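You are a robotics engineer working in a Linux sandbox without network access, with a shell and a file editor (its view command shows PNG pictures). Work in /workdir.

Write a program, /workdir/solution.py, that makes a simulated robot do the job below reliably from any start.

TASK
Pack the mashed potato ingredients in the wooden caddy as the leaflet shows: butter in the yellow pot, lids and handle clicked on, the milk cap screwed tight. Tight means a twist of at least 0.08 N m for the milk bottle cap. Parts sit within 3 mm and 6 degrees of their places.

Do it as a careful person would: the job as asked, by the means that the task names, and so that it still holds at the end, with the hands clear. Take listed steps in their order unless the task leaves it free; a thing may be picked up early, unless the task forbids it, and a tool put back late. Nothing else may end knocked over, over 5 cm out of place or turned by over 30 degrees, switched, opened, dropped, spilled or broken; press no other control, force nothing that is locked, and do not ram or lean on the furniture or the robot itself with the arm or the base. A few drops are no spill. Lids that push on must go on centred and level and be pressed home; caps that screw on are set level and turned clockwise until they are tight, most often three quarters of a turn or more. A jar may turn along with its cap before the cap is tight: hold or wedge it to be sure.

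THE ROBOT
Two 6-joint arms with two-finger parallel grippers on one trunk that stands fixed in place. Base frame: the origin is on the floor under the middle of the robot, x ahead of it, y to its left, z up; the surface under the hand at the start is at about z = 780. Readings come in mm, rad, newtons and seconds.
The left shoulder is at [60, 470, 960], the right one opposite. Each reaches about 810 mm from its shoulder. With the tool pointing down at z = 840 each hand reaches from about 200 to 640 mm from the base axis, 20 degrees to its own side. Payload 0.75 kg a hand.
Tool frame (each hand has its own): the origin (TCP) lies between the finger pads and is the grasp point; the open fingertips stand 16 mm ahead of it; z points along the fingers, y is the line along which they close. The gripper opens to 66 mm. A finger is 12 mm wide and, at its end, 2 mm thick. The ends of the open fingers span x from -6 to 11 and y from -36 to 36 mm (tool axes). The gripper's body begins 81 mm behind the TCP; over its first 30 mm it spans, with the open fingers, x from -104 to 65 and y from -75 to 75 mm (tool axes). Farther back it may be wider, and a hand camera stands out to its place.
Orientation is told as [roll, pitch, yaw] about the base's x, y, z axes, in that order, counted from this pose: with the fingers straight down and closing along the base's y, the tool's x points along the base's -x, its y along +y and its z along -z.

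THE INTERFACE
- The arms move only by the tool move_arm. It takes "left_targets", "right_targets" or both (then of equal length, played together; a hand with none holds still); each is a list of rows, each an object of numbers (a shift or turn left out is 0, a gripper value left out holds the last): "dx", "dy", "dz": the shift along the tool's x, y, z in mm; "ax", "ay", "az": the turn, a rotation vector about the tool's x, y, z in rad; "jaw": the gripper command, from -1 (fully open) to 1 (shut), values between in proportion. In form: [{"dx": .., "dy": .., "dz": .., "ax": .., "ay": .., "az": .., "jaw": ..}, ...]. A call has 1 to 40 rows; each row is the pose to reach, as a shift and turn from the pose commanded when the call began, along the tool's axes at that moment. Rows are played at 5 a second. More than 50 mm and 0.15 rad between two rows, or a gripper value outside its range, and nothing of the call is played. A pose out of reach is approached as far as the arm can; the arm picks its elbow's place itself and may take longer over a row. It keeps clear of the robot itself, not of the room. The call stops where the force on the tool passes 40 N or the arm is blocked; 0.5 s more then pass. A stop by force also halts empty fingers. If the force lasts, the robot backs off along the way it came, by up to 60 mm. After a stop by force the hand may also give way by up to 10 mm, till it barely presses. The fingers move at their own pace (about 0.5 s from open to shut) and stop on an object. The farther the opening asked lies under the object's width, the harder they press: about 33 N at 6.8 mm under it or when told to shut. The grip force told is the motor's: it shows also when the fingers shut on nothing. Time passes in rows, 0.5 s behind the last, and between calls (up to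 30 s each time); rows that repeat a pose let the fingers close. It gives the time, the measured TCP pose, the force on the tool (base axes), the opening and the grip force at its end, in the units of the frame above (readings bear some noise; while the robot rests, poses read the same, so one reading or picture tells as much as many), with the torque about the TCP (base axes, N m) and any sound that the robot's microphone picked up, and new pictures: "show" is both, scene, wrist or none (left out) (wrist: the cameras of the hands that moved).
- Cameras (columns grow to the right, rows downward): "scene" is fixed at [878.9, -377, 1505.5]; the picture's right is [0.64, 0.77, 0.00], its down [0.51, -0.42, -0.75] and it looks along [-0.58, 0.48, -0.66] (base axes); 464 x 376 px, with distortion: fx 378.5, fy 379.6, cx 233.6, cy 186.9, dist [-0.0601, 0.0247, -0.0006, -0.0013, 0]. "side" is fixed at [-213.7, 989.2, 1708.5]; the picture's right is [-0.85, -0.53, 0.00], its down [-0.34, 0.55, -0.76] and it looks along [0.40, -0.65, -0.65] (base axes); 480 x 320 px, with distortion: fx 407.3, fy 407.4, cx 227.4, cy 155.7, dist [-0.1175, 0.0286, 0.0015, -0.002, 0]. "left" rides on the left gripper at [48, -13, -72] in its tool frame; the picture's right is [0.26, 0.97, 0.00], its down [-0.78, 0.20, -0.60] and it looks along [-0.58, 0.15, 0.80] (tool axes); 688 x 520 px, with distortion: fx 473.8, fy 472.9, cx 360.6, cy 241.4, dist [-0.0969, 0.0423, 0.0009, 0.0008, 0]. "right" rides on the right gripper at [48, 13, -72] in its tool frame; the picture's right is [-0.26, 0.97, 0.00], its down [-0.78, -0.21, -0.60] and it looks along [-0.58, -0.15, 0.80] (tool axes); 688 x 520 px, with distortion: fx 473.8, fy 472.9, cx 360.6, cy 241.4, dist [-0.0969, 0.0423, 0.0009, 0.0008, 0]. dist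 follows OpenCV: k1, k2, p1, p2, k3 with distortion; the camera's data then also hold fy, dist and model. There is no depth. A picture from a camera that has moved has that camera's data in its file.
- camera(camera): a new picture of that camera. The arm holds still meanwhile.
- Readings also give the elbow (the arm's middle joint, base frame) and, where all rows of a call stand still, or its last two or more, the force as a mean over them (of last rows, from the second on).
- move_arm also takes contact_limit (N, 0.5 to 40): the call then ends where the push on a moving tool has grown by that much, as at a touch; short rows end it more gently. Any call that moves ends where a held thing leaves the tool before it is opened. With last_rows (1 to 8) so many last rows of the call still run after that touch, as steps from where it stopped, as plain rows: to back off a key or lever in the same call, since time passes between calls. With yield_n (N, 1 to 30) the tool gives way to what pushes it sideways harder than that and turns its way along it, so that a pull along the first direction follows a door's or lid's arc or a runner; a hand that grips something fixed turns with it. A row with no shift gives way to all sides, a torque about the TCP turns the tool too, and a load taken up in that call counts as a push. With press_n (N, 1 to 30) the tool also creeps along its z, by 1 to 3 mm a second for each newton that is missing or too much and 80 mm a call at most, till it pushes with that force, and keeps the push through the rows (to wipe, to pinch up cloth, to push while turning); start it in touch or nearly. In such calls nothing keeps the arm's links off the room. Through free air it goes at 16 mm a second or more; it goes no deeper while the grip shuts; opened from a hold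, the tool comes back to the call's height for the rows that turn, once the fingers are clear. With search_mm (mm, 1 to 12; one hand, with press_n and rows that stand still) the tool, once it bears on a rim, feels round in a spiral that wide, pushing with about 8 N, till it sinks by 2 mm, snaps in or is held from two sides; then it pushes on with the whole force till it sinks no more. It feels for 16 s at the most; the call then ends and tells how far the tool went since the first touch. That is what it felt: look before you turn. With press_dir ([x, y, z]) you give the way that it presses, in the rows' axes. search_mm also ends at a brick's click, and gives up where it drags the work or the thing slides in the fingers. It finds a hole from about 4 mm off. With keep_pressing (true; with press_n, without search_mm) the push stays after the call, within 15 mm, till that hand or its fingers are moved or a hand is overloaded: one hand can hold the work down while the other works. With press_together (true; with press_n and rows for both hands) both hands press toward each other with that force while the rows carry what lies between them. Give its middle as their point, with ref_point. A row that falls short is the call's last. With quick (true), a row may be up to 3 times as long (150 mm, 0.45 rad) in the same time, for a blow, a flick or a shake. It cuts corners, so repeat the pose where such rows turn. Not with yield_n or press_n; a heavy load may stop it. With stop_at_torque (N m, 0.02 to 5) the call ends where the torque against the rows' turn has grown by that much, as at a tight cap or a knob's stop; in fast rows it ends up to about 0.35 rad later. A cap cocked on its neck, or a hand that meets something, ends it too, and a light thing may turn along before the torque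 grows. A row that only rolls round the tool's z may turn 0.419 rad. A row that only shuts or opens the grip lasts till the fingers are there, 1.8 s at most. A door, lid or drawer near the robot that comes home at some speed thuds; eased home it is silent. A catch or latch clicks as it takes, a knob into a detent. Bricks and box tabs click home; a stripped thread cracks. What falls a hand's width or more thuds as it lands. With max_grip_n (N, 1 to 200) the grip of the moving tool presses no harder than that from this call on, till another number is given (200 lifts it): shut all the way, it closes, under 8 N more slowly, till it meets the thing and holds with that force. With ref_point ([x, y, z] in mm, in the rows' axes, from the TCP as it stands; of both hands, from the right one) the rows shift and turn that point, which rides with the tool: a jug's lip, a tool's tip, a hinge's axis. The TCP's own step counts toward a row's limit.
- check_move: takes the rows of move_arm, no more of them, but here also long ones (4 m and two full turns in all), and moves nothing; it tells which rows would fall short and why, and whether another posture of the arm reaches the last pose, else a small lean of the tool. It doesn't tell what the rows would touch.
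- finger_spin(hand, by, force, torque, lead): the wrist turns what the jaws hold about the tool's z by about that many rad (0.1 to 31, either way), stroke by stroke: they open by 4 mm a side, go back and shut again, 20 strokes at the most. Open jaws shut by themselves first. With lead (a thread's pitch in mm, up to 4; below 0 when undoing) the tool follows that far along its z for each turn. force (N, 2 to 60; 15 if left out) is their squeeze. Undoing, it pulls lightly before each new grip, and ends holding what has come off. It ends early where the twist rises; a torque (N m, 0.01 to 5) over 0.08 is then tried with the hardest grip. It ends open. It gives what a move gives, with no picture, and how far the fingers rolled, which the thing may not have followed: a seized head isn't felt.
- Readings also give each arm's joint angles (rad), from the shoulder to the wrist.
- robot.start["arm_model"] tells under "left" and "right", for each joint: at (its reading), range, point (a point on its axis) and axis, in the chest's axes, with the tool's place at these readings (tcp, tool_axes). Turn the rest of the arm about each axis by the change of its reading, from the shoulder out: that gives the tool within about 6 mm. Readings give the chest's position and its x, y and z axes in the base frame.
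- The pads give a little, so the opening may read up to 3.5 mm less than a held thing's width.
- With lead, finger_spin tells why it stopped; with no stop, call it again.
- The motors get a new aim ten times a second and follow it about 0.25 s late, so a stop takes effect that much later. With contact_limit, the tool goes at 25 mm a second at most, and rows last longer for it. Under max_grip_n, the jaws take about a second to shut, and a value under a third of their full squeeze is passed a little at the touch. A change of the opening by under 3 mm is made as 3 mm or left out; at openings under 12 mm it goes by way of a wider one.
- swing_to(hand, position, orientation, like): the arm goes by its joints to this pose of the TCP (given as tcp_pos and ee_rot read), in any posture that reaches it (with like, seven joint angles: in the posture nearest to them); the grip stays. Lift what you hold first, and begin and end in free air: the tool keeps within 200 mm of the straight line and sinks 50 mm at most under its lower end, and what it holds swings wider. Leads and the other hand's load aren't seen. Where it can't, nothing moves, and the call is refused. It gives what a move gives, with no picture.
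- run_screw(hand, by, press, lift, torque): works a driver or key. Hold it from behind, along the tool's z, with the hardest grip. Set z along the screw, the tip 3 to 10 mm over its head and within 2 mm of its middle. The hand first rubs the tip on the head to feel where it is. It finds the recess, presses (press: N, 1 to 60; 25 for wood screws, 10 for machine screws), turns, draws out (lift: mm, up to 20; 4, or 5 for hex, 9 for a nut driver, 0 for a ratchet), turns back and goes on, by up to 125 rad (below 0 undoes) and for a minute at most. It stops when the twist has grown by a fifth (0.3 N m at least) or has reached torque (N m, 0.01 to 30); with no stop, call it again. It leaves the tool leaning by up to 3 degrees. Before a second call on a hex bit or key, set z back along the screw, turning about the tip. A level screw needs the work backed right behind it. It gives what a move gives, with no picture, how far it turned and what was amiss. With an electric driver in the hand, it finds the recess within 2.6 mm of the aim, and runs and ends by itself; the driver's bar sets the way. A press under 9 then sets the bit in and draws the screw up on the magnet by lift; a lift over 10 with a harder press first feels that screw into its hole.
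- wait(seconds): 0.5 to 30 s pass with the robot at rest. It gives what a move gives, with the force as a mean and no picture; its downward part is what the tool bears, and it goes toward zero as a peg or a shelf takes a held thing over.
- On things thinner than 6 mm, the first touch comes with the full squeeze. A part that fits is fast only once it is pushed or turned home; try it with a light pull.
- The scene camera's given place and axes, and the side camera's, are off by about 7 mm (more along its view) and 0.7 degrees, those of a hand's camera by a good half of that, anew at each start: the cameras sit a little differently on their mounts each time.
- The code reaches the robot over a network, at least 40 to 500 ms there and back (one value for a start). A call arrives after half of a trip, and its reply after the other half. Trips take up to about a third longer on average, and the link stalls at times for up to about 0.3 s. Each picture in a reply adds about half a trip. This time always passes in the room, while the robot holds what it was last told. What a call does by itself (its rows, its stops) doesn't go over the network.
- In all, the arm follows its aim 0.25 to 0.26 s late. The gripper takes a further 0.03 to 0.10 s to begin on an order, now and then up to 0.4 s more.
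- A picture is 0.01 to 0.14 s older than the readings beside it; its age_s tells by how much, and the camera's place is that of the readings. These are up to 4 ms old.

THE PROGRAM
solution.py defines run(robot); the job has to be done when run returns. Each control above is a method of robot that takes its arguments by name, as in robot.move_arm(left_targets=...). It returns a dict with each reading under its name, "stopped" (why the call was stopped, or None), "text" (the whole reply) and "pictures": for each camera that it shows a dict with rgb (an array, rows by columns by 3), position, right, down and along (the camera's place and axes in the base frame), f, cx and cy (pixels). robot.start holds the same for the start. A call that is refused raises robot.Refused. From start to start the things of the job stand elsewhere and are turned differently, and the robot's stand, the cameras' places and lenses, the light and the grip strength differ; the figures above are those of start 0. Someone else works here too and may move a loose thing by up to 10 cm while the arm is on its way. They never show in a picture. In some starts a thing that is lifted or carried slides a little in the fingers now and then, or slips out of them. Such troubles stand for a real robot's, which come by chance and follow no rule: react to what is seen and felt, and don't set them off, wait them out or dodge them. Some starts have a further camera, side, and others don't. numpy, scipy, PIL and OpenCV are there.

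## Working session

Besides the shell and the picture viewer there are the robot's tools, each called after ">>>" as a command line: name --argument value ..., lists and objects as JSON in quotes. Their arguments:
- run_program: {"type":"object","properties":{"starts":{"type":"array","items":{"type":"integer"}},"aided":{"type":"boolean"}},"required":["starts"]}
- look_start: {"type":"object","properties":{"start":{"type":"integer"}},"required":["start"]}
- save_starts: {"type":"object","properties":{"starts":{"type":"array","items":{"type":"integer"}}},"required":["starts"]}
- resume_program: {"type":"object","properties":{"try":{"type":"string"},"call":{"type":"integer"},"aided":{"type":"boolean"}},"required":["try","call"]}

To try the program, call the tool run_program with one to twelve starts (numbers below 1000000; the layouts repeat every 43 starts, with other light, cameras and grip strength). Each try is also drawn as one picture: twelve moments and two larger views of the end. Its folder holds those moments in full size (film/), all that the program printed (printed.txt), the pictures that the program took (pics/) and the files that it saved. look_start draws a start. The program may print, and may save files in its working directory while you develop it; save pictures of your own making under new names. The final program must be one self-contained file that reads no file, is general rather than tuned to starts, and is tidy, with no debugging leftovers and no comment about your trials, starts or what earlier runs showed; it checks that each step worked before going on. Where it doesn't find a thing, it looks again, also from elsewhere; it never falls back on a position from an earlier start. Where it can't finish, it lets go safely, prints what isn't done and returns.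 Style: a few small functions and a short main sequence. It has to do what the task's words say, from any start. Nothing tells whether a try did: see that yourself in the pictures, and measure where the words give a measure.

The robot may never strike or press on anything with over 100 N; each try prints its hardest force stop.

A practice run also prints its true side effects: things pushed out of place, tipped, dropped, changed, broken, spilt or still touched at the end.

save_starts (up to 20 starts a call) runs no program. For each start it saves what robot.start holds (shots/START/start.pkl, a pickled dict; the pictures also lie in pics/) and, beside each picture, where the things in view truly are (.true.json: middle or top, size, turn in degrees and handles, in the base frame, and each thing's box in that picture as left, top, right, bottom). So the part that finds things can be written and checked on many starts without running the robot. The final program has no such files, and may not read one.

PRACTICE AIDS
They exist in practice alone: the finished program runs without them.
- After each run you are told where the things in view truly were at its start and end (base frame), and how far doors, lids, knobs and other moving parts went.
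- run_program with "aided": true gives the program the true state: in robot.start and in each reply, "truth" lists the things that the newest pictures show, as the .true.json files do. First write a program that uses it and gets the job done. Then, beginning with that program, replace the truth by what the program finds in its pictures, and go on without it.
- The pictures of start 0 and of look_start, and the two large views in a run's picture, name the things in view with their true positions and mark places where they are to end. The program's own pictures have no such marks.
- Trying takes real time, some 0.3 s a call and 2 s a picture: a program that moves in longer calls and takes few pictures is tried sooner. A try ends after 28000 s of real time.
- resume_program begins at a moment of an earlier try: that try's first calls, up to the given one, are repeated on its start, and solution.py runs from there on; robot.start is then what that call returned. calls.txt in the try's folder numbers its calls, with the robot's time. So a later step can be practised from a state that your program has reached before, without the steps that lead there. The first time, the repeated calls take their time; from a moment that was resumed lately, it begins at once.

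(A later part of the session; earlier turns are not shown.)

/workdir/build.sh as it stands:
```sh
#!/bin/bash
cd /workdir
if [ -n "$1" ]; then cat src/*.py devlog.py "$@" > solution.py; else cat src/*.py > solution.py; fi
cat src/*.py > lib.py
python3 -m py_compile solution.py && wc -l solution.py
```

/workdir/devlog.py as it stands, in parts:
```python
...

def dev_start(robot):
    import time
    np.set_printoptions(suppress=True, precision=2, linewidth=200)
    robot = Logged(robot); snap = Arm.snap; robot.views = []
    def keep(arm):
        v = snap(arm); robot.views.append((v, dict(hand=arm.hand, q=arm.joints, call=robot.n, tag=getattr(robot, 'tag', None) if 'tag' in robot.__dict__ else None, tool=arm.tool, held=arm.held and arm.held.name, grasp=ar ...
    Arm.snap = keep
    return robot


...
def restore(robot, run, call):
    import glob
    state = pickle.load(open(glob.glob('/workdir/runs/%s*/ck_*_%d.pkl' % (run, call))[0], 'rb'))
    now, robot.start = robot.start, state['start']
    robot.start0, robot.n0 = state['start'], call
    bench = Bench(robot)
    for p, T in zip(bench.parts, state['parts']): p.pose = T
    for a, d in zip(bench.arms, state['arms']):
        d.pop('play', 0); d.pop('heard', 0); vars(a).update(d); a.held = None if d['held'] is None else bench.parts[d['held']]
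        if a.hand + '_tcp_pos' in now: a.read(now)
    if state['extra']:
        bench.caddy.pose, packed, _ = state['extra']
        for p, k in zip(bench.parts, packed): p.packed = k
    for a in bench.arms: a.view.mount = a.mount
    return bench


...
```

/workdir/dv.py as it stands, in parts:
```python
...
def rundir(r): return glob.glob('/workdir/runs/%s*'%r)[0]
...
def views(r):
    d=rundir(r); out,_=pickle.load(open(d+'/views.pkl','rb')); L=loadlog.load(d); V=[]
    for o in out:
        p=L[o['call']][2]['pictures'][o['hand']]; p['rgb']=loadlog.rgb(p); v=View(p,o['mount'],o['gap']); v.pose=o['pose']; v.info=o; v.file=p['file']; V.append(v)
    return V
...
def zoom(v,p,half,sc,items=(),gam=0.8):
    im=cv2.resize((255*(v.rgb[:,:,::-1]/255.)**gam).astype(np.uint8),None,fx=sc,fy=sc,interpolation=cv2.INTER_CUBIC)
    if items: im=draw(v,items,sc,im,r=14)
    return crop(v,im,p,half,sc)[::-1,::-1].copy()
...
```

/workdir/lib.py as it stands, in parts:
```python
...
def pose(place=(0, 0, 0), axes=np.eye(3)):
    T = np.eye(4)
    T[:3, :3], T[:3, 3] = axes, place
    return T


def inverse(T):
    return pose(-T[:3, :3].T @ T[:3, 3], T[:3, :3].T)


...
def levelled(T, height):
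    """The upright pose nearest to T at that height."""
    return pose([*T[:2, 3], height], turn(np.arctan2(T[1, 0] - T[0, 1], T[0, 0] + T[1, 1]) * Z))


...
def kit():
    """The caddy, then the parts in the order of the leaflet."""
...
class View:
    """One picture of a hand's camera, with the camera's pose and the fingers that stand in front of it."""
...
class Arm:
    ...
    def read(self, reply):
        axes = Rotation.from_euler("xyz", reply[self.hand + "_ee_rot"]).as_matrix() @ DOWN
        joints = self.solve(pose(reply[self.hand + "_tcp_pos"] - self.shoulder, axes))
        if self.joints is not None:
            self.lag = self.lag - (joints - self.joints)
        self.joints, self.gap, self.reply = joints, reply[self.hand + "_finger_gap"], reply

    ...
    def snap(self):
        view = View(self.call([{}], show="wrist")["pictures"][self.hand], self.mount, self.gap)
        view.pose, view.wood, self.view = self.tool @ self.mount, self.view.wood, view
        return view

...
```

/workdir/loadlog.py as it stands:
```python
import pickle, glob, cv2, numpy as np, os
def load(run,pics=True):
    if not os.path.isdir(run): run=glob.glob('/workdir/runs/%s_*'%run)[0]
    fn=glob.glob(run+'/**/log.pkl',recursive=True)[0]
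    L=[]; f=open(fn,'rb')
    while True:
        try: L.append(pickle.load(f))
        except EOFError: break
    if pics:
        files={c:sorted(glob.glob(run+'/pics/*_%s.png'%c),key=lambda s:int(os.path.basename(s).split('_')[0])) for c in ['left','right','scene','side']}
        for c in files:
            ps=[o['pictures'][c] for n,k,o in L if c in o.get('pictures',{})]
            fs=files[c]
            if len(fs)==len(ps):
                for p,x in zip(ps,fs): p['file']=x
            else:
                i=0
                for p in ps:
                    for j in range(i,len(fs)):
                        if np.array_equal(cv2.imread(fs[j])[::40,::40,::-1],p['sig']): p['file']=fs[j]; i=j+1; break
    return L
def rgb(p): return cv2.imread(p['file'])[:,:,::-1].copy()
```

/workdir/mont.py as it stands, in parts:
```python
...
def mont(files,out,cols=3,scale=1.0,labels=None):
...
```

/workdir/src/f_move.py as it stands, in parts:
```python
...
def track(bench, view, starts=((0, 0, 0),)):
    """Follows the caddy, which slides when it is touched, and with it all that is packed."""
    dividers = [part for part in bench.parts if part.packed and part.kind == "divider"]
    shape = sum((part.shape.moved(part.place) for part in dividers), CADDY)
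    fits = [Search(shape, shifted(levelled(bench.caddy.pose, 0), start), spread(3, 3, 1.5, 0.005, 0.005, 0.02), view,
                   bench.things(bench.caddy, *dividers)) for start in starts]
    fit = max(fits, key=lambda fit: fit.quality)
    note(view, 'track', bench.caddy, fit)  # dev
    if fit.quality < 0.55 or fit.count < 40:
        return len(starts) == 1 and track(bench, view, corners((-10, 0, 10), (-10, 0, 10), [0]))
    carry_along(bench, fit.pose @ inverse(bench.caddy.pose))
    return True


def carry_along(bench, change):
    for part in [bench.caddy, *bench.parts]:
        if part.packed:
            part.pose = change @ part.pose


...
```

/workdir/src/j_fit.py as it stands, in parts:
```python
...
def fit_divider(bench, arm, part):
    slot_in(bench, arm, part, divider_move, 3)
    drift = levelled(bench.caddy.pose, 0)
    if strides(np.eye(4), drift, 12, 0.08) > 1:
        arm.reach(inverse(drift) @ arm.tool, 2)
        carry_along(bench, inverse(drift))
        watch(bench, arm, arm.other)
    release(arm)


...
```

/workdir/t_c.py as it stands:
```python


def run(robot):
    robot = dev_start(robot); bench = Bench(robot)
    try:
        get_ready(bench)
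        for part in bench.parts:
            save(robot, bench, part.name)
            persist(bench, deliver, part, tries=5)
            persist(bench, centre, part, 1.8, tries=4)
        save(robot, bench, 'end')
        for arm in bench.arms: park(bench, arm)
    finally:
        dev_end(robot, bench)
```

>>> run_program --starts '[6,14]' --aided true

```text
start 6: the program crashed; ended at 1533 s after 554 calls; force stops 0; side effects: none; picture: runs/036_start6/film.png
truly, at the start (base frame, mm): long divider middle [560.0, -330.0, 811.0], turned -90.0 degrees; short divider middle [515.0, -330.0, 811.0], turned -90.0 degrees; short divider middle [470.0, -330.0, 811.0], turned -90.0 degrees; garlic pot middle [344.0, 320.0, 820.0], turned -33.0 degrees; celery leaves pot middle [353.0, 240.0, 820.0], turned -90.0 degrees; cream cheese pot middle [353.0, 155.0, 820.0], turned -90.0 degrees; butter pot middle [455.0, 351.0, 820.0], turned 156.0 degrees; butter cube middle [443.0, 240.0, 804.0], turned -78.0 degrees; small milk bottle middle [363.0, -245.0, 837.0], turned -90.0 degrees; salt shaker middle [408.0, -370.0, 823.0], turned -90.0 degrees; pepper shaker middle [408.0, -432.0, 823.0], turned -90.0 degrees; purple pot lid middle [533.0, 240.0, 798.0], turned -90.0 degrees; green pot lid middle [443.0, 155.0, 798.0], turned -90.0 degrees; blue pot lid middle [533.0, 325.0, 798.0], turned -90.0 degrees; yellow pot lid middle [533.0, 155.0, 798.0], turned -90.0 degrees; milk bottle cap middle [348.0, -315.0, 799.0], turned -90.0 degrees
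truly, at the end (base frame, mm): long divider middle [412.0, -46.0, 817.0], turned -89.0 degrees; short divider middle [413.0, -83.0, 817.0], turned -179.0 degrees; short divider middle [412.0, -9.0, 817.0], turned -179.0 degrees; garlic pot middle [375.0, 26.0, 826.0], turned -54.0 degrees; celery leaves pot middle [376.0, -47.0, 826.0], turned -143.0 degrees; cream cheese pot middle [451.0, 28.0, 826.0], turned -94.0 degrees; butter pot middle [450.0, -46.0, 826.0], turned 77.0 degrees; butter cube middle [446.0, -44.0, 826.0], turned -44.0 degrees; small milk bottle middle [450.0, -120.0, 843.0], turned 65.0 degrees; salt shaker middle [376.0, -103.0, 829.0], turned -7.0 degrees; pepper shaker middle [377.0, -137.0, 829.0], turned -12.0 degrees; purple pot lid middle [375.0, 26.0, 853.0], turned -132.0 degrees; green pot lid middle [376.0, -47.0, 853.0], turned -96.0 degrees; blue pot lid middle [451.0, 28.0, 853.0], turned -114.0 degrees; yellow pot lid middle [450.0, -46.0, 853.0], turned -132.0 degrees; milk bottle cap middle [450.0, -120.0, 885.0], turned -133.0 degrees
.0 -0.4 0.0] F [1.1 0.9 -0.7] gap 26.8 
    at 0 [0.0 -0.7 1.7 0.1 -0.1 0.0] F [-1.8 -1.3 -1.0] gap 26.8 
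    press 8 
    press 14 snap
    track caddy q0.76 n363 [0.1 -0.6 0.9 -0.2 -0.2 -0.1]
    spot salt top q0.94 n77 [0.9 0.3 -0.2 0.1 -0.0 -3.1]
    off [0.8 -0.6 -0.2]
pepper top right True cost 0.10 tilt 0 t1380 call 498
    spot pepper top q0.75 n77 [-1.3 -0.2 1.4 -0.0 -0.1 0.0]
    grip [-0.1 -0.1 -0.8 0.0 0.0 -0.2] F [-2.6 0.1 -0.6] gap 27.0 
    held pepper top q0.89 n70 [1.8 -0.0 0.5 0.2 -0.2 0.0]
    track caddy q0.75 n294 [-0.4 -1.7 0.7 -0.0 -0.1 0.0]
    spot pepper q0.84 n76 [0.3 -0.8 -0.6 0.2 0.3 -20.8]
    at 11 [0.0 0.5 10.5 0.2 -0.2 -0.0] F [1.1 0.9 0.5] gap 27.0 
    at 0 [-0.2 0.2 1.3 0.2 0.0 0.0] F [2.2 2.6 4.0] gap 27.0 
    press 8 
    press 14 snap
    track caddy q0.74 n487 [0.0 0.4 -0.0 -0.1 -0.0 -0.0]
    spot pepper top q0.72 n77 [0.2 -2.1 -0.4 0.1 -0.0 -10.5]
    off [1.6 -2.8 -0.4]
handle right True cost 0.76 tilt 31 t1442 call 523
    spot handle q0.70 n159 [-3.2 -2.6 -0.6 -0.0 -0.3 -0.3]
    grip [-0.5 -0.3 -1.0 0.3 0.1 0.2] F [1.5 1.4 0.3] gap 16.8 
    held handle q0.42 n245 [0.3 9.5 1.4 3.3 0.4 1.0]
    track caddy q0.69 n448 [-0.7 1.0 -1.0 0.2 0.5 -0.0]
   ends [-6.8  8.6 52.2] [ 5.5 -4.  48.8]
    held handle q0.42 n258 [0.1 2.0 1.1 -1.0 -0.1 -1.6]
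    track caddy q0.66 n464 [-0.1 -0.4 0.4 -0.1 -0.0 -0.0]
   ends [-9.8 16.3 39.2] [ 13.7 -12.5  44.8]
    held handle q0.36 n270 [-0.7 -5.1 -0.2 -1.5 0.4 -0.4]
    track caddy q0.59 n464 [-0.1 0.3 -0.0 -0.0 -0.1 -0.1]
   ends [-32.5  23.3  75.2] [ 12.1 -43.5  80.5]
Trying again: the right hand was stopped: stopped in row 4 (right hand): the arm was blocked (hand on the other arm); the commanded pose is now the measured one
Trying again: the right hand was stopped: stopped in row 11 (right hand): the held thing left the tool; the commanded pose is now the measured one
Trying again: the handle is lost
Trying again: the handle is lost
Trying again: the handle is lost
Traceback (most recent call last):
  File "solution.py", line 1830, in run
    persist(bench, deliver, part, tries=5)
    ~~~~~~~^^^^^^^^^^^^^^^^^^^^^^^^^^^^^^^
  File "solution.py", line 1686, in persist
    raise Trouble(f"{tries} tries were not enough")
<run_path>.Trouble: 5 tries were not enough

start 14: the program crashed; ended at 1570 s after 565 calls; force stops 1, the hardest at 43 N; side effects: none; picture: runs/036_start14/film.png
truly, at the start (base frame, mm): long divider middle [460.0, -330.0, 811.0], turned -90.0 degrees; short divider middle [415.0, -330.0, 811.0], turned -90.0 degrees; short divider middle [370.0, -330.0, 811.0], turned -90.0 degrees; garlic pot middle [253.0, 325.0, 820.0], turned -90.0 degrees; celery leaves pot middle [253.0, 240.0, 820.0], turned -90.0 degrees; cream cheese pot middle [253.0, 155.0, 820.0], turned -90.0 degrees; butter pot middle [355.0, 337.0, 820.0], turned -53.0 degrees; butter cube middle [343.0, 240.0, 804.0], turned -78.0 degrees; small milk bottle middle [263.0, -245.0, 837.0], turned -90.0 degrees; salt shaker middle [308.0, -370.0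, 823.0], turned -90.0 degrees; pepper shaker middle [348.0, -512.0, 811.0], turned -116.0 degrees; purple pot lid middle [433.0, 240.0, 798.0], turned -90.0 degrees; green pot lid middle [343.0, 155.0, 798.0], turned -90.0 degrees; blue pot lid middle [433.0, 325.0, 798.0], turned -90.0 degrees; yellow pot lid middle [433.0, 155.0, 798.0], turned -90.0 degrees; milk bottle cap middle [271.0, -501.0, 787.0], turned 51.0 degrees
truly, at the end (base frame, mm): long divider middle [310.0, -49.0, 817.0], turned -91.0 degrees; short divider middle [310.0, -87.0, 817.0], turned 179.0 degrees; short divider middle [311.0, -13.0, 817.0], turned 179.0 degrees; garlic pot middle [275.0, 24.0, 826.0], turned -95.0 degrees; celery leaves pot middle [273.0, -49.0, 826.0], turned -89.0 degrees; cream cheese pot middle [349.0, 23.0, 826.0], turned -72.0 degrees; butter pot middle [347.0, -50.0, 826.0], turned -111.0 degrees; butter cube middle [345.0, -48.0, 826.0], turned -62.0 degrees; small milk bottle middle [346.0, -125.0, 843.0], turned -115.0 degrees; salt shaker middle [273.0, -106.0, 829.0], turned -28.0 degrees; pepper shaker middle [273.0, -141.0, 829.0], turned -45.0 degrees; purple pot lid middle [275.0, 24.0, 853.0], turned -115.0 degrees; green pot lid middle [273.0, -49.0, 853.0], turned -110.0 degrees; blue pot lid middle [349.0, 23.0, 853.0], turned -132.0 degrees; yellow pot lid middle [347.0, -50.0, 853.0], turned -147.0 degrees; milk bottle cap middle [346.0, -125.0, 885.0], turned -44.0 degrees
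379 call 488
    spot pepper top q0.81 n77 [-1.9 -0.1 2.0 -0.0 -0.1 -0.0]
    grip [-1.0 0.1 0.3 0.1 -0.2 -0.1] F [2.6 0.5 -0.2] gap 27.4 
    held pepper top q0.94 n66 [-0.1 -0.3 1.1 0.1 -0.2 0.0]
    track caddy q0.67 n325 [-0.7 -1.0 0.5 -0.1 -0.3 0.3]
    spot pepper q0.82 n50 [-0.3 0.9 1.2 0.5 2.4 -0.0]
    at 11 [0.3 -0.4 10.2 -0.1 0.1 0.0] F [-0.8 0.0 -0.7] gap 27.4 
    at 0 [0.7 1.9 6.3 0.5 -0.2 0.0] F [-0.4 0.6 8.4] gap 27.4 
    press 8 
    press 14 
    press 19 
    press 20 
    press 26 snap
    track caddy q0.64 n469 [-0.2 0.2 0.3 -0.3 0.3 -0.1]
    spot pepper top q0.78 n77 [-1.3 -0.4 0.0 -0.3 0.1 -0.0]
    off [1.7 0.5 0.0]
handle right True cost 0.17 tilt 14 t1455 call 522
    spot handle q0.74 n173 [-0.5 -2.6 3.6 -0.1 -0.2 -0.4]
    grip [-0.0 0.2 0.3 -0.1 0.3 0.1] F [-3.4 -3.1 0.6] gap 18.6 
    held handle q0.77 n269 [-0.3 3.1 -3.0 0.3 0.3 0.7]
    track caddy q0.73 n474 [1.3 -0.3 -1.4 0.0 0.1 -0.0]
   ends [ 0.4 -0.4 32.4] [-4.1 -2.3 33.2]
    held handle q0.76 n259 [-2.0 4.9 0.8 1.6 0.5 0.4]
    track caddy q0.71 n491 [-0.2 0.1 -0.0 0.1 0.1 -0.0]
   ends [ 2.5 -0.6  6. ] [-5.6 -2.5 24.4]
    held handle q0.77 n231 [-3.5 1.1 1.5 0.4 1.2 0.4]
    track caddy q0.65 n523 [0.7 -0.6 0.3 -0.1 -0.1 -0.1]
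   ends [ 8.4 -0.3  4.4] [-10.   -4.    5.5]
    press 8 
    press 14 
    press 19 
Trying again: the right hand was stopped: stopped in row 6 (right hand): the force on the tool passed its limit at 43 N (the readings are from after the stop); the commanded pose is now the measured one
handle right True cost 0.18 tilt 0 t1549 call 557
    spot handle q0.50 n124 [1.1 -1.2 1.8 -0.0 0.1 -0.7]
    grip [-1.4 -0.8 -1.1 0.2 -0.1 0.2] F [-0.5 1.0 0.1] gap 18.6 stops so far: 1, the hardest at 43 N
Trying again: the right hand was stopped: stopped in row 5 (right hand): the held thing left the tool; the commanded pose is now the measured one
Trying again: the handle is lost
Trying again: the handle is lost
Trying again: the handle is lost
Traceback (most recent call last):
  File "solution.py", line 1830, in run
    persist(bench, deliver, part, tries=5)
    ~~~~~~~^^^^^^^^^^^^^^^^^^^^^^^^^^^^^^^
  File "solution.py", line 1686, in persist
    raise Trouble(f"{tries} tries were not enough")
<run_path>.Trouble: 5 tries were not enough
```

```bash
cd /workdir
ls -la --time-style=full-iso runs/036_start6 runs/036_start14 | awk '{print $6,$7,$9}' | grep -v '^  ' | head -70; grep -v '^    \(at\|track\|held\|press\|spot\|grip\)' runs/036_start6/printed.txt | cut -c1-170
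```

```text
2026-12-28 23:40:56.631670612 .
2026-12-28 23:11:19.499595655 ..
1970-01-01 00:00:00.000000000 calls.txt
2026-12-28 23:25:50.662553310 ck_blue_lid_279.pkl
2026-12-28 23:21:55.215089285 ck_blue_pot_172.pkl
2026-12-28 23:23:25.147529580 ck_butter_218.pkl
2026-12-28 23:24:50.545085701 ck_green_lid_257.pkl
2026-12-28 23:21:19.808409411 ck_green_pot_156.pkl
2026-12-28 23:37:48.628342159 ck_handle_522.pkl
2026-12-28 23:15:54.171607240 ck_left_short_divider_76.pkl
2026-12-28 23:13:34.286336244 ck_long_divider_47.pkl
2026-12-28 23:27:51.011564041 ck_milk_bottle_326.pkl
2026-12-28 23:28:35.929356268 ck_milk_cap_347.pkl
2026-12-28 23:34:04.724287601 ck_pepper_437.pkl
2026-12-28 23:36:29.259473810 ck_pepper_top_488.pkl
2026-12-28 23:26:58.635764089 ck_purple_lid_306.pkl
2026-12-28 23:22:43.295019335 ck_purple_pot_196.pkl
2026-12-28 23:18:13.197665666 ck_right_short_divider_106.pkl
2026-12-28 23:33:16.087430313 ck_salt_419.pkl
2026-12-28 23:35:11.796194434 ck_salt_top_463.pkl
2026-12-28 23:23:57.730321185 ck_yellow_lid_234.pkl
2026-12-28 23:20:40.568236944 ck_yellow_pot_138.pkl
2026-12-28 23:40:56.591670610 film
1970-01-01 00:00:00.000000000 film.png
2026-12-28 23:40:15.469972608 log.pkl
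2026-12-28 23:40:06.946929652 pics
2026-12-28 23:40:15.474007901 printed.txt
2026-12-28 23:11:19.503134959 solution.py
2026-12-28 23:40:15.474007901 views.pkl
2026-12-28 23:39:07.491666008 .
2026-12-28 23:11:19.499595655 ..
1970-01-01 00:00:00.000000000 calls.txt
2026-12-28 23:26:07.993132226 ck_blue_lid_290.pkl
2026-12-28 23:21:58.729874679 ck_blue_pot_176.pkl
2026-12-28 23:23:52.716058209 ck_butter_232.pkl
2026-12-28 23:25:19.671488544 ck_green_lid_270.pkl
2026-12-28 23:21:21.355124987 ck_green_pot_160.pkl
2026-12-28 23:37:17.344207943 ck_handle_523.pkl
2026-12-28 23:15:46.955914386 ck_left_short_divider_74.pkl
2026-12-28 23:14:03.765950759 ck_long_divider_47.pkl
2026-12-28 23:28:22.595500201 ck_milk_bottle_340.pkl
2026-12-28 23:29:01.999252345 ck_milk_cap_357.pkl
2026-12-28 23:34:14.534015817 ck_pepper_448.pkl
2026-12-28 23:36:21.645866955 ck_pepper_top_498.pkl
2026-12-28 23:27:16.872711813 ck_purple_lid_315.pkl
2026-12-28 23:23:07.754294609 ck_purple_pot_211.pkl
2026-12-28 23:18:05.715612789 ck_right_short_divider_104.pkl
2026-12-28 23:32:43.225442328 ck_salt_419.pkl
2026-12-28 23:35:19.636526432 ck_salt_top_472.pkl
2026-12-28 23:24:25.396180483 ck_yellow_lid_249.pkl
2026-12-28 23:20:27.627557328 ck_yellow_pot_135.pkl
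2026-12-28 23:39:07.447666006 film
1970-01-01 00:00:00.000000000 film.png
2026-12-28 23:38:36.351664695 log.pkl
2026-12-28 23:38:17.133839018 pics
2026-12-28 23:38:36.355706236 printed.txt
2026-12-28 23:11:18.894273914 solution.py
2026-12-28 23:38:36.355706236 views.pkl
    seek blue lid 0.68 [115.0 374.0 -0.8 0.4]
    seek green lid 0.72 [24.9 204.8 0.1 0.5]
    seek purple lid 0.77 [115.1 289.1 -0.5 0.4]
    seek yellow lid 0.75 [115.3 204.4 -0.8 0.5]
    seek blue pot 0.52 [-64.5 204.9 0.7 0.2]
    seek green pot 0.56 [-64.3 288.9 -0.0 0.4]
    seek purple pot 0.51 [-72.7 368.8 0.2 0.3]
    seek yellow pot 0.67 [37.2 400.1 -0.0 0.1]
    seek butter 0.70 [25.3 289.2 -0.5 0.6]
    seek milk bottle 0.68 [-54.9 -194.8 -0.1 0.2]
    seek milk cap 0.77 [-69.8 -265.0 0.4 0.2]
    seek pepper 0.61 [-10.0 -381.9 -0.2 0.2]
    seek salt 0.71 [-10.1 -319.8 0.3 0.1]
    seek pepper top 0.73 [66.3 -457.4 -12.2 0.1]
    seek salt top 0.70 [-95.4 -486.2 -12.4 0.1]
long divider right True cost 0.23 tilt 0 t175 call 47
   ends [-0.3  2.7 42.8] [-0.3 -1.3 43.4]
   ends [-3.6 -0.1 18. ] [-3.3 -0.6 30.2]
   ends [ 0.6  0.6 20.2] [ 0.6 -0.  20.8]
   ends [ 0.2  0.4 -0.6] [ 0.2  0.4 -0.9]
left short divider right True cost 0.25 tilt 5 t266 call 74
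   ends [ 0.5  1.3 56.3] [ 0.5  0.  55.1]
   ends [-1.2  0.  32.5] [-1.2 -1.  31.9]
   ends [-3.1  0.2 18.4] [-2.6  0.  29.8]
   ends [-2.   0.5 20.5] [-2.   0.5 21.2]
   ends [-1.4  0.5 -1.1] [-1.4  0.9 -1.8]
right short divider right True cost 0.23 tilt 5 t369 call 104
   ends [-1.2  1.9 58.3] [-1.1 -0.  57. ]
   ends [-0.2  1.4 30.5] [-0.2  0.6 30. ]
   ends [-2.5 -0.1 17.8] [-2.  -0.1 30.1]
   ends [-0.1 -0.2 14.9] [-0.1 -0.5 15.1]
   ends [ 0.8 -0.5  2.4] [0.8 0.5 0. ]
yellow pot left True cost 0.52 tilt 25 t477 call 135
    off [-0.1 0.3 0.7]
    TRUE yellow pot [37.0 1.0 6.0 62.0] tilt 0
green pot left True cost 0.20 tilt 15 t539 call 160
    off [-0.2 -0.3 1.0]
    TRUE green pot [-37.0 0.0 6.0 62.0] tilt 0
blue pot left True cost 0.06 tilt 10 t580 call 176
    off [-0.8 1.7 -0.5]
    TRUE blue pot [36.0 76.0 6.0 62.0] tilt 0
    off [0.6 0.9 -1.8]
    TRUE blue pot [36.0 76.0 6.0 62.0] tilt 0
purple pot left True cost 0.00 tilt 0 t656 call 211
    off [-1.2 -0.4 1.5]
    TRUE purple pot [-38.0 74.0 6.0 62.0] tilt 0
butter left True cost 0.53 tilt 25 t705 call 232
yellow lid left True cost 0.50 tilt 25 t747 call 249
    off [-1.2 0.5 1.4]
    TRUE yellow lid [37.0 1.0 54.0 67.0] tilt 0
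green lid left True cost 0.27 tilt 15 t795 call 270
    off [-0.3 -0.2 1.1]
    TRUE green lid [-37.0 -1.0 54.0 67.0] tilt 0
blue lid left True cost 0.23 tilt 10 t840 call 290
    off [0.1 0.6 1.9]
    TRUE blue lid [38.0 74.0 54.0 67.0] tilt 0
purple lid left True cost 0.17 tilt 0 t896 call 315
    off [-1.0 -0.8 1.7]
    TRUE purple lid [-37.0 73.0 54.0 67.0] tilt 0
milk bottle right True cost 0.01 tilt 0 t951 call 340
    off [-1.4 -0.6 0.1]
    TRUE milk bottle [36.0 -74.0 6.0 97.0] tilt 0
milk cap right True cost 0.00 tilt 0 t998 call 357
    stroke 26 turns 0.41 twist 0.07 33.4 
    stroke 26 turns 0.83 twist 0.01 33.6 
    stroke 26 turns 1.24 twist 0.05 33.4 
    stroke 26 turns 1.66 twist 0.18 33.1 
    stroke 26 turns 2.07 twist 0.14 33.4 
    off [-1.6 -1.1 -0.7]
    TRUE milk cap [36.0 -75.0 86.0 101.0] tilt 0
    off [-0.1 -0.3 -0.5]
    TRUE milk cap [38.0 -74.0 86.0 101.0] tilt 0
salt right True cost 0.02 tilt 0 t1174 call 419
    off [0.3 0.2 0.3]
    TRUE salt [-37.0 -56.4 6.0 69.0] tilt 0
pepper right True cost 0.01 tilt 0 t1254 call 448
    off [0.9 0.4 -0.5]
    TRUE pepper [-37.6 -90.4 6.0 69.0] tilt 0
salt top right True cost 0.13 tilt 5 t1319 call 472
    off [0.8 -0.6 -0.2]
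pepper top right True cost 0.10 tilt 0 t1380 call 498
    off [1.6 -2.8 -0.4]
handle right True cost 0.76 tilt 31 t1442 call 523
   ends [-6.8  8.6 52.2] [ 5.5 -4.  48.8]
   ends [-9.8 16.3 39.2] [ 13.7 -12.5  44.8]
   ends [-32.5  23.3  75.2] [ 12.1 -43.5  80.5]
Trying again: the right hand was stopped: stopped in row 4 (right hand): the arm was blocked (hand on the other arm); the commanded pose is now the measured one
Trying again: the right hand was stopped: stopped in row 11 (right hand): the held thing left the tool; the commanded pose is now the measured one
Trying again: the handle is lost
Trying again: the handle is lost
Trying again: the handle is lost
Traceback (most recent call last):
  File "solution.py", line 1830, in run
    persist(bench, deliver, part, tries=5)
    ~~~~~~~^^^^^^^^^^^^^^^^^^^^^^^^^^^^^^^
  File "solution.py", line 1686, in persist
    raise Trouble(f"{tries} tries were not enough")
<run_path>.Trouble: 5 tries were not enough
```

View /workdir/runs/036_start14/film.png

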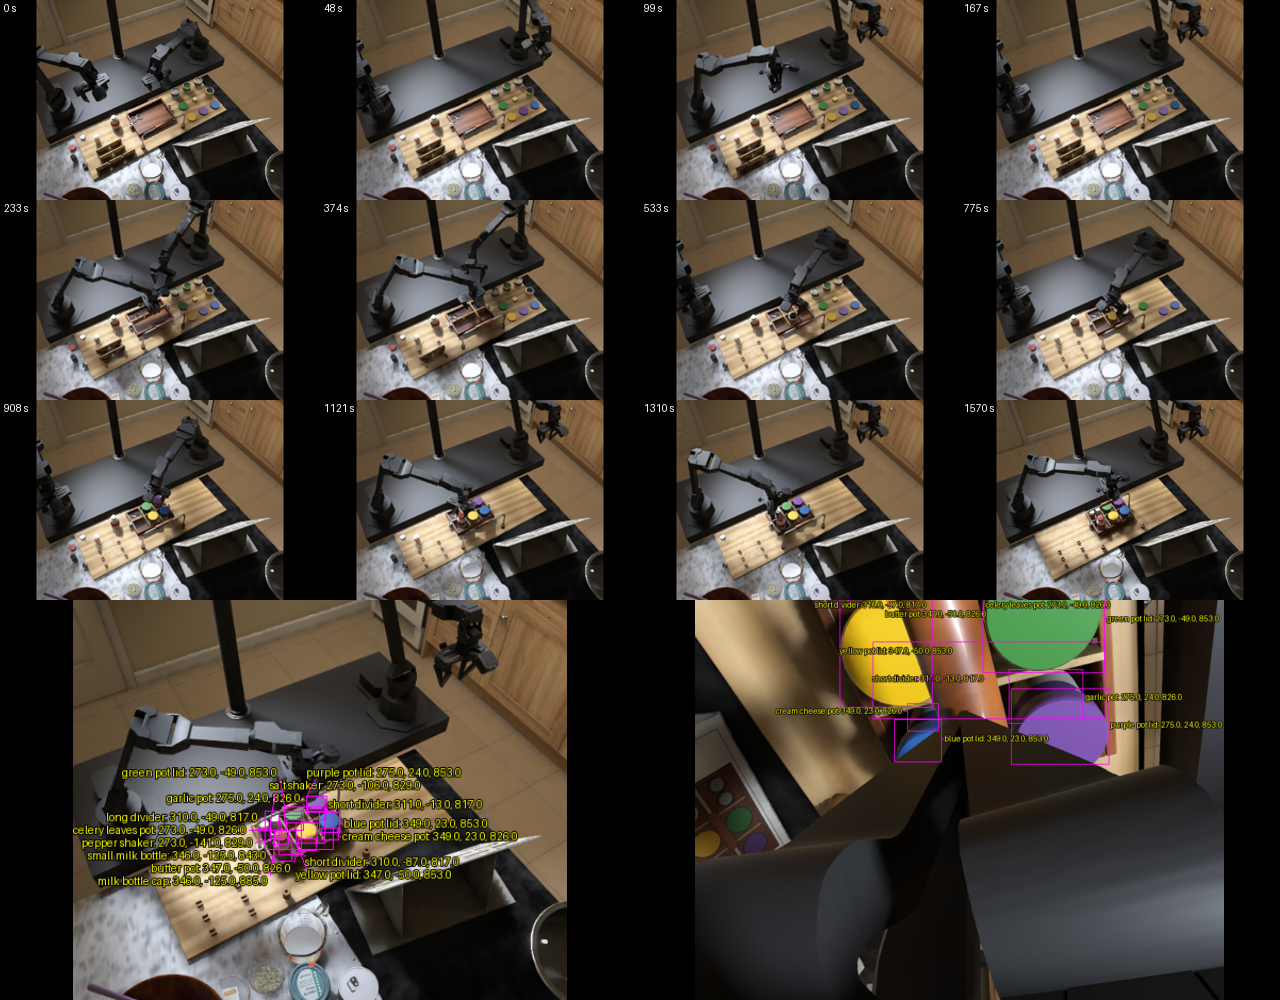

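```bash
cd /workdir; python3 - <<'EOF'
import pickle,glob,numpy as np
np.set_printoptions(suppress=False,precision=3,linewidth=170)
for r in ('036_start6','036_start14'):
    for f in sorted(glob.glob('runs/%s/ck_*'%r),key=lambda s:int(s.split('_')[-1][:-4]))[-6:]:
        s=pickle.load(open(f,'rb')); print(f.split('/')[-1],np.linalg.svd(s['extra'][0][:3,:3])[1]-1)
EOF
tail -42 runs/036_start14/calls.txt | cut -c1-200; grep -v '^    \(at\|track\|held\|press\|spot\|grip\)' runs/036_start14/printed.txt | cut -c1-150 | head -90
```

```text
ck_milk_cap_357.pkl [ 5.582e-06  2.273e-06 -3.230e-06]
ck_salt_419.pkl [ 8.932e-05  3.637e-05 -5.168e-05]
ck_pepper_448.pkl [ 0.001  0.    -0.   ]
ck_salt_top_472.pkl [ 0.003  0.001 -0.002]
ck_pepper_top_498.pkl [ 0.011  0.005 -0.007]
ck_handle_523.pkl [ 0.047  0.019 -0.026]
ck_milk_cap_347.pkl [ 2.187e-06  2.078e-06 -2.686e-06]
ck_salt_419.pkl [ 3.500e-05  3.324e-05 -4.298e-05]
ck_pepper_437.pkl [ 0.  0. -0.]
ck_salt_top_463.pkl [ 0.001  0.001 -0.001]
ck_pepper_top_488.pkl [ 0.002  0.002 -0.003]
ck_handle_522.pkl [ 0.009  0.009 -0.011]
524 1462.4 s move_arm
525 1463.7 s move_arm
526 1466.0 s move_arm
527 1468.7 s move_arm
528 1470.5 s move_arm
529 1472.2 s move_arm
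530 1475.7 s move_arm
531 1480.4 s move_arm
532 1487.1 s move_arm
533 1489.6 s move_arm
534 1490.7 s move_arm
535 1493.4 s move_arm
536 1502.0 s move_arm
537 1503.2 s move_arm
538 1506.0 s move_arm
539 1514.6 s move_arm
540 1515.8 s move_arm
541 1518.5 s move_arm
542 1519.8 s move_arm
543 1522.1 s move_arm
544 1523.5 s move_arm
545 1525.8 s move_arm
546 1527.1 s move_arm
547 1528.9 s move_arm
548 1532.0 s move_arm
549 1533.7 s move_arm
550 1535.6 s move_arm
551 1538.0 s move_arm
552 1539.8 s move_arm
553 1541.7 s move_arm
554 1543.4 s move_arm
555 1545.1 s move_arm
556 1546.8 s move_arm
557 1548.8 s move_arm
558 1555.1 s move_arm
559 1557.0 s move_arm
560 1559.5 s move_arm
561 1560.8 s move_arm
562 1563.1 s move_arm
563 1566.1 s move_arm
564 1567.8 s move_arm
565 1569.6 s move_arm
    seek blue lid 0.72 [114.6 375.0 0.0 0.3]
    seek green lid 0.80 [24.7 205.0 -0.2 0.3]
    seek purple lid 0.82 [114.9 289.7 -0.2 0.2]
    seek yellow lid 0.80 [115.1 204.9 -0.4 0.1]
    seek blue pot 0.64 [-65.1 204.9 0.1 0.3]
    seek green pot 0.67 [-65.2 289.7 -0.1 0.2]
    seek purple pot 0.61 [-65.2 374.6 -0.2 0.3]
    seek yellow pot 0.72 [36.9 386.7 -0.3 0.3]
    seek butter 0.74 [24.8 289.6 -0.8 0.7]
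    seek milk bottle 0.68 [-55.2 -194.8 0.1 0.1]
    seek milk cap 0.70 [-46.7 -451.5 -12.7 0.1]
    seek pepper 0.68 [30.8 -462.3 -12.8 0.6]
    seek salt 0.71 [-10.1 -319.9 0.2 0.1]
    seek pepper top 0.71 [-73.0 -382.2 -0.7 0.1]
    seek salt top 0.69 [81.6 -423.9 -2.9 39.6]
long divider right True cost 0.20 tilt 0 t167 call 47
   ends [-0.6  0.9 41.1] [-0.6  1.1 40.9]
   ends [-3.3  1.2 18.6] [-2.9 -0.7 31.1]
   ends [-4.8  1.7 12.2] [-4.3  2.1 27.7]
   ends [ 0.6  0.9 18.5] [ 0.6 -0.1 17.7]
   ends [-0.3  0.5 -0.6] [-0.3  0.2 -0.5]
left short divider right True cost 0.26 tilt 5 t267 call 76
   ends [-2.3 -0.8 55.7] [-2.3 -0.6 54.7]
   ends [-0.3  0.7 30. ] [-0.3 -0.4 29.6]
   ends [-0.8  0.3 16.4] [-0.5  1.2 27. ]
   ends [-1.2  0.5 19.5] [-1.2  1.  19.2]
   ends [-1.6 -0.1 -1.2] [-1.5  0.2  1.7]
right short divider right True cost 0.23 tilt 5 t374 call 106
   ends [-2.3 -0.6 56.8] [-2.3  0.5 56.5]
   ends [-1.  -1.  27.9] [-1.   0.1 28.5]
   ends [-0.8  0.6 18.2] [-0.4 -0.3 28.3]
   ends [-0.7  1.1 18.9] [-0.7  0.4 17.1]
   ends [-1.2  0.6 -0.3] [-1.2 -1.   1.6]
yellow pot left True cost 0.13 tilt 10 t486 call 138
    off [-0.6 0.8 0.7]
    TRUE yellow pot [36.0 1.6 6.0 62.0] tilt 0
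green pot left True cost 0.02 tilt 5 t536 call 156
    off [0.0 0.8 1.0]
    TRUE green pot [-37.0 1.4 6.0 62.0] tilt 0
blue pot left True cost 0.02 tilt 5 t577 call 172
    off [-1.7 -0.2 -0.4]
    TRUE blue pot [33.7 74.6 6.0 62.0] tilt 0
purple pot left True cost 0.00 tilt 0 t629 call 196
    off [1.1 -0.6 1.4]
    TRUE purple pot [-36.3 73.4 6.0 62.0] tilt 0
butter left True cost 0.12 tilt 10 t680 call 218
    off [-3.1 2.5 -19.1]
    TRUE butter [33.9 3.6 22.0 47.0] tilt 0
yellow lid left True cost 0.18 tilt 10 t720 call 234
    off [-0.3 1.2 1.1]
    TRUE yellow lid [37.0 1.6 54.0 67.0] tilt 0
green lid left True cost 0.19 tilt 0 t772 call 257
    off [-0.6 0.4 0.9]
    TRUE green lid [-37.0 0.4 54.0 67.0] tilt 0
blue lid left True cost 0.17 tilt 0 t821 call 279
    off [0.1 -0.6 1.4]
    TRUE blue lid [36.7 73.7 54.0 67.0] tilt 0
purple lid left True cost 0.17 tilt 0 t881 call 306
    off [-0.5 -0.0 2.0]
    TRUE purple lid [-37.3 73.4 54.0 67.0] tilt 0
milk bottle right True cost 0.00 tilt 0 t927 call 326
    off [0.1 -0.0 -0.8]
    TRUE milk bottle [37.3 -73.4 6.0 97.0] tilt 0
milk cap right True cost 0.07 tilt 5 t981 call 347
    stroke 26 turns 0.41 twist 0.05 33.4 
    stroke 26 turns 0.83 twist 0.02 33.8 
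    stroke 26 turns 1.24 twist 0.01 33.8 
    stroke 26 turns 1.66 twist 0.09 33.4 
    stroke 26 turns 2.07 twist 0.14 33.8 
    stroke 26 turns 2.48 twist 0.17 33.8 
    off [2.2 -1.3 -0.5]
    TRUE milk cap [39.3 -75.3 86.0 101.0] tilt 0
    off [-0.6 -0.6 -0.6]
    TRUE milk cap [37.3 -74.4 86.0 101.0] tilt 0
salt right True cost 0.01 tilt 0 t1193 call 419
    off [0.4 -0.1 0.6]
    TRUE salt [-36.0 -56.6 6.0 69.0] tilt 0
pepper right True cost 0.00 tilt 0 t1244 call 437
    off [0.7 0.4 -0.5]
    TRUE pepper [-35.4 -91.6 6.0 69.0] tilt 0
salt top right True cost 0.49 tilt 15 t1313 call 463
    off [-0.1 -0.2 0.7]
pepper top right True cost 0.12 tilt 5 t1379 call 488
    off [1.7 0.5 0.0]
handle right True cost 0.17 tilt 14 t1455 call 522
   ends [ 0.4 -0.4 32.4] [-4.1 -2.3 33.2]
   ends [ 2.5 -0.6  6. ] [-5.6 -2.5 24.4]
   ends [ 8.4 -0.3  4.4] [-10.   -4.    5.5]
Trying again: the right hand was stopped: stopped in row 6 (right hand): the force on the tool passed its limit at 43 N (the readings are from after t
handle right True cost 0.18 tilt 0 t1549 call 557
```

```bash
cd /workdir; for s in 6 14; do grep -A13 '^butter' runs/036_start$s/printed.txt | cut -c1-150; done; sed -n '/^pepper top/,$p' runs/036_start14/printed.txt | cut -c1-150 | tail -5 >/dev/null; python3 - <<'EOF'
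import loadlog,numpy as np
L=loadlog.load('runs/036_start14',False)
for i in range(545,558):
    n,k,o=L[i]; r=k.get('right_targets'); print(i,len(r),{a:round(b,2) for a,b in r[-1].items()},o['right_tcp_pos'],o['right_force'],o['right_finger_gap'],o['stopped'],o.get('heard'))
EOF
```

```text
butter left True cost 0.53 tilt 25 t705 call 232
    spot butter q0.90 n57 [-0.6 0.3 -0.6 -0.2 -0.0 1.8]
    grip [1.3 -0.4 0.5 0.1 0.3 0.1] F [0.2 0.4 -0.5] gap 23.8 
    held butter q0.81 n54 [2.0 -2.0 -1.1 -0.2 -0.0 0.0]
    track caddy q0.91 n147 [-1.5 0.4 1.0 -0.1 0.2 -0.0]
    spot yellow pot q0.84 n80 [-0.2 0.0 0.0 0.1 0.1 -0.0]
    at 29 [0.4 -0.3 27.6 -0.0 0.3 -0.0] F [4.6 -6.0 0.2] gap 23.8 
    at 2 [1.2 0.4 6.6 -0.2 -0.4 0.0] F [2.6 -5.0 -0.4] gap 23.8 
    track caddy q0.86 n211 [0.0 0.3 0.1 0.2 -0.1 0.1]
    spot butter q0.46 n39 [-5.6 0.6 -0.3 0.0 -0.0 0.1]
yellow lid left True cost 0.50 tilt 25 t747 call 249
    spot yellow lid q0.69 n77 [1.8 -1.7 0.8 0.2 -0.0 0.0]
    grip [0.5 0.9 -0.8 -0.0 0.1 -0.0] F [-2.9 2.4 -0.5] gap 55.4 
    held yellow lid q0.80 n75 [-1.3 1.2 0.5 -0.9 -1.0 0.0]
butter left True cost 0.12 tilt 10 t680 call 218
    spot butter q0.90 n57 [0.6 -0.4 -0.3 -0.0 0.0 0.1]
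    grip [-0.1 1.5 -0.5 -0.1 -0.1 -0.1] F [-0.1 0.2 -0.4] gap 23.9 
    held butter q0.83 n54 [0.4 -1.2 -1.5 -0.2 0.1 0.1]
    track caddy q0.76 n247 [0.0 0.7 0.7 -0.0 -0.0 -0.2]
    spot yellow pot q0.86 n118 [-0.1 0.0 -0.1 0.0 0.1 -0.0]
    at 29 [-0.4 -0.5 28.3 -0.0 -0.0 -0.0] F [-0.4 1.2 -1.3] gap 23.9 
    at 2 [0.3 0.1 5.0 -0.2 -0.1 -0.0] F [-1.8 4.0 -2.5] gap 23.9 
    track caddy q0.78 n265 [-0.3 -0.1 -0.3 -0.0 0.1 0.2]
    spot butter q0.71 n39 [-2.7 1.8 -0.1 -0.0 0.0 0.0]
    off [-3.1 2.5 -19.1]
    TRUE butter [33.9 3.6 22.0 47.0] tilt 0
yellow lid left True cost 0.18 tilt 10 t720 call 234
    spot yellow lid q0.78 n76 [-0.1 -0.1 0.5 0.0 -0.2 0.0]
545 7 {'dx': 12.93, 'dy': 13.98, 'dz': 36.44, 'ax': -0.05, 'ay': 0.08, 'az': -0.01} [307.4, -50.5, 953.4] [-0.4, -0.7, 21.5] 18.6 None None
546 2 {'dx': -9.87, 'dy': -12.12, 'dz': -37.96, 'ax': 0.05, 'ay': -0.09, 'az': 0.01} [307.3, -50.4, 953.8] [-1.8, -0.5, -1.9] 18.6 None None
547 3 {'jaw': 0.2} [307.8, -50.8, 954.1] [-0.4, -1.0, -1.5] 26.6 None None
548 11 {'dx': 0.99, 'dy': -1.49, 'dz': -29.79, 'ax': -0.0, 'ay': 0.0, 'az': 0.01} [302.6, -57.0, 982.4] [0.0, -0.8, -1.6] 26.6 None None
549 3 {'jaw': -1.0} [302.6, -57.1, 982.8] [-0.7, -2.6, -2.3] 65.4 None None
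550 3 {'jaw': 0.85} [302.6, -56.6, 982.9] [1.8, 2.4, 0.6] 5.7 None None
551 7 {'dx': -5.52, 'dy': 1.63, 'dz': 22.38, 'ax': -0.0, 'ay': -0.0, 'az': -0.0} [306.4, -49.2, 967.0] [-4.0, -5.1, 2.0] 5.7 None None
552 4 {'dx': 0.38, 'dy': 0.97, 'dz': 4.3, 'ax': -0.0, 'ay': 0.01, 'az': -0.0} [306.5, -48.7, 966.9] [-2.2, -3.9, 8.7] 5.7 None None
553 4 {'dx': 0.8, 'dy': 1.03, 'dz': 4.07, 'ax': -0.0, 'ay': 0.01, 'az': -0.0} [306.7, -48.8, 966.9] [-3.6, -5.0, 9.9] 5.7 None None
554 4 {'dx': 1.15, 'dy': 0.49, 'dz': 4.2, 'ax': -0.0, 'ay': 0.01, 'az': -0.0} [307.0, -48.1, 966.4] [-3.7, -6.3, 15.2] 5.3 None None
555 4 {'dx': 0.85, 'dy': 1.23, 'dz': 3.44, 'ax': -0.0, 'ay': 0.01, 'az': 0.0} [307.2, -48.1, 966.3] [-4.0, -5.6, 16.3] 5.3 None None
556 4 {'dx': 1.47, 'dy': 1.41, 'dz': 3.32, 'ax': -0.01, 'ay': 0.01, 'az': -0.0} [307.2, -48.0, 966.2] [-3.7, -6.4, 16.9] 5.3 None None
557 10 {'dx': 2.54, 'dy': 3.79, 'dz': 12.41, 'ax': -0.01, 'ay': 0.01, 'az': -0.0} [306.7, -48.3, 965.9] [-2.8, -0.9, 3.9] 6.1 stopped in row 6 (right hand): the force on the tool passed its limit at 43 N (the readings are from after the stop); the commanded pose is now the measured one snap
```

```bash
cd /workdir; python3 - <<'EOF'
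import re
s=open('src/f_move.py').read()
s=s.replace("""    carry_along(bench, fit.pose @ inverse(bench.caddy.pose))
    return True


def carry_along(bench, change):
    for part in [bench.caddy, *bench.parts]:
        if part.packed:
            part.pose = change @ part.pose
""","""    move_caddy(bench, fit.pose)
    return True


def move_caddy(bench, T):
    change, bench.caddy.pose = T @ inverse(bench.caddy.pose), T
    for part in bench.parts:
        if part.packed:
            part.pose = change @ part.pose
""")
open('src/f_move.py','w').write(s)
s=open('src/j_fit.py').read()
s=s.replace("        carry_along(bench, inverse(drift))\n","        move_caddy(bench, np.eye(4))\n")
open('src/j_fit.py','w').write(s)
s=open('devlog.py').read()
s=s.replace("""        v = snap(arm); robot.views.append((v, dict(""","""        if robot.views:
            for k, (w, d) in enumerate(robot.views[:-14]):
                if isinstance(w, View): robot.views[k] = (Light(w), d)
        v = snap(arm); robot.views.append((v, dict(""")
s=s.replace("def dev_start(robot):","""class Light:
    def __init__(s, v):
        for k in ('pose', 'mount', 'gap', 'quality', 'items'):
            if hasattr(v, k): setattr(s, k, getattr(v, k))


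def dev_start(robot):""")
s=s.replace("""    for a in bench.arms: a.view.mount = a.mount
""","""    if abs(np.linalg.svd(bench.caddy.pose[:3, :3])[1] - 1).max() > 1e-9:
        bench.caddy.pose = levelled(bench.caddy.pose, 0)
        for p in bench.parts:
            if p.packed: p.pose = p.goal
    for a in bench.arms: a.view.mount = a.mount
""")
open('devlog.py','w').write(s)
EOF
./build.sh t_c.py; cat > bu.py <<'EOF'
from dv import *
ims=[]
for r in ('036_start6','036_start14'):
    d=rundir(r); out,_=pickle.load(open(d+'/views.pkl','rb')); L=loadlog.load(d)
    for o in out:
        for n,T in o['items']:
            if n=='butter':
                p=L[o['call']][2]['pictures'][o['hand']]; p['rgb']=loadlog.rgb(p); v=View(p,o['mount'],o['gap']); v.pose=o['pose']
                K={p.name:p for p in kit()}
                it=[(K['butter'].shape,T,(255,0,255))]
                if o['held']: it.append((K['butter'].shape,o['tool']@o['grasp'],(0,160,0)))
                ims.append(zoom(v,T[:3,3]+12*Z,230,2,it))
mont(ims,'v/a.png',3,1)
EOF
python3 bu.py
```

```text
1849 solution.py
```

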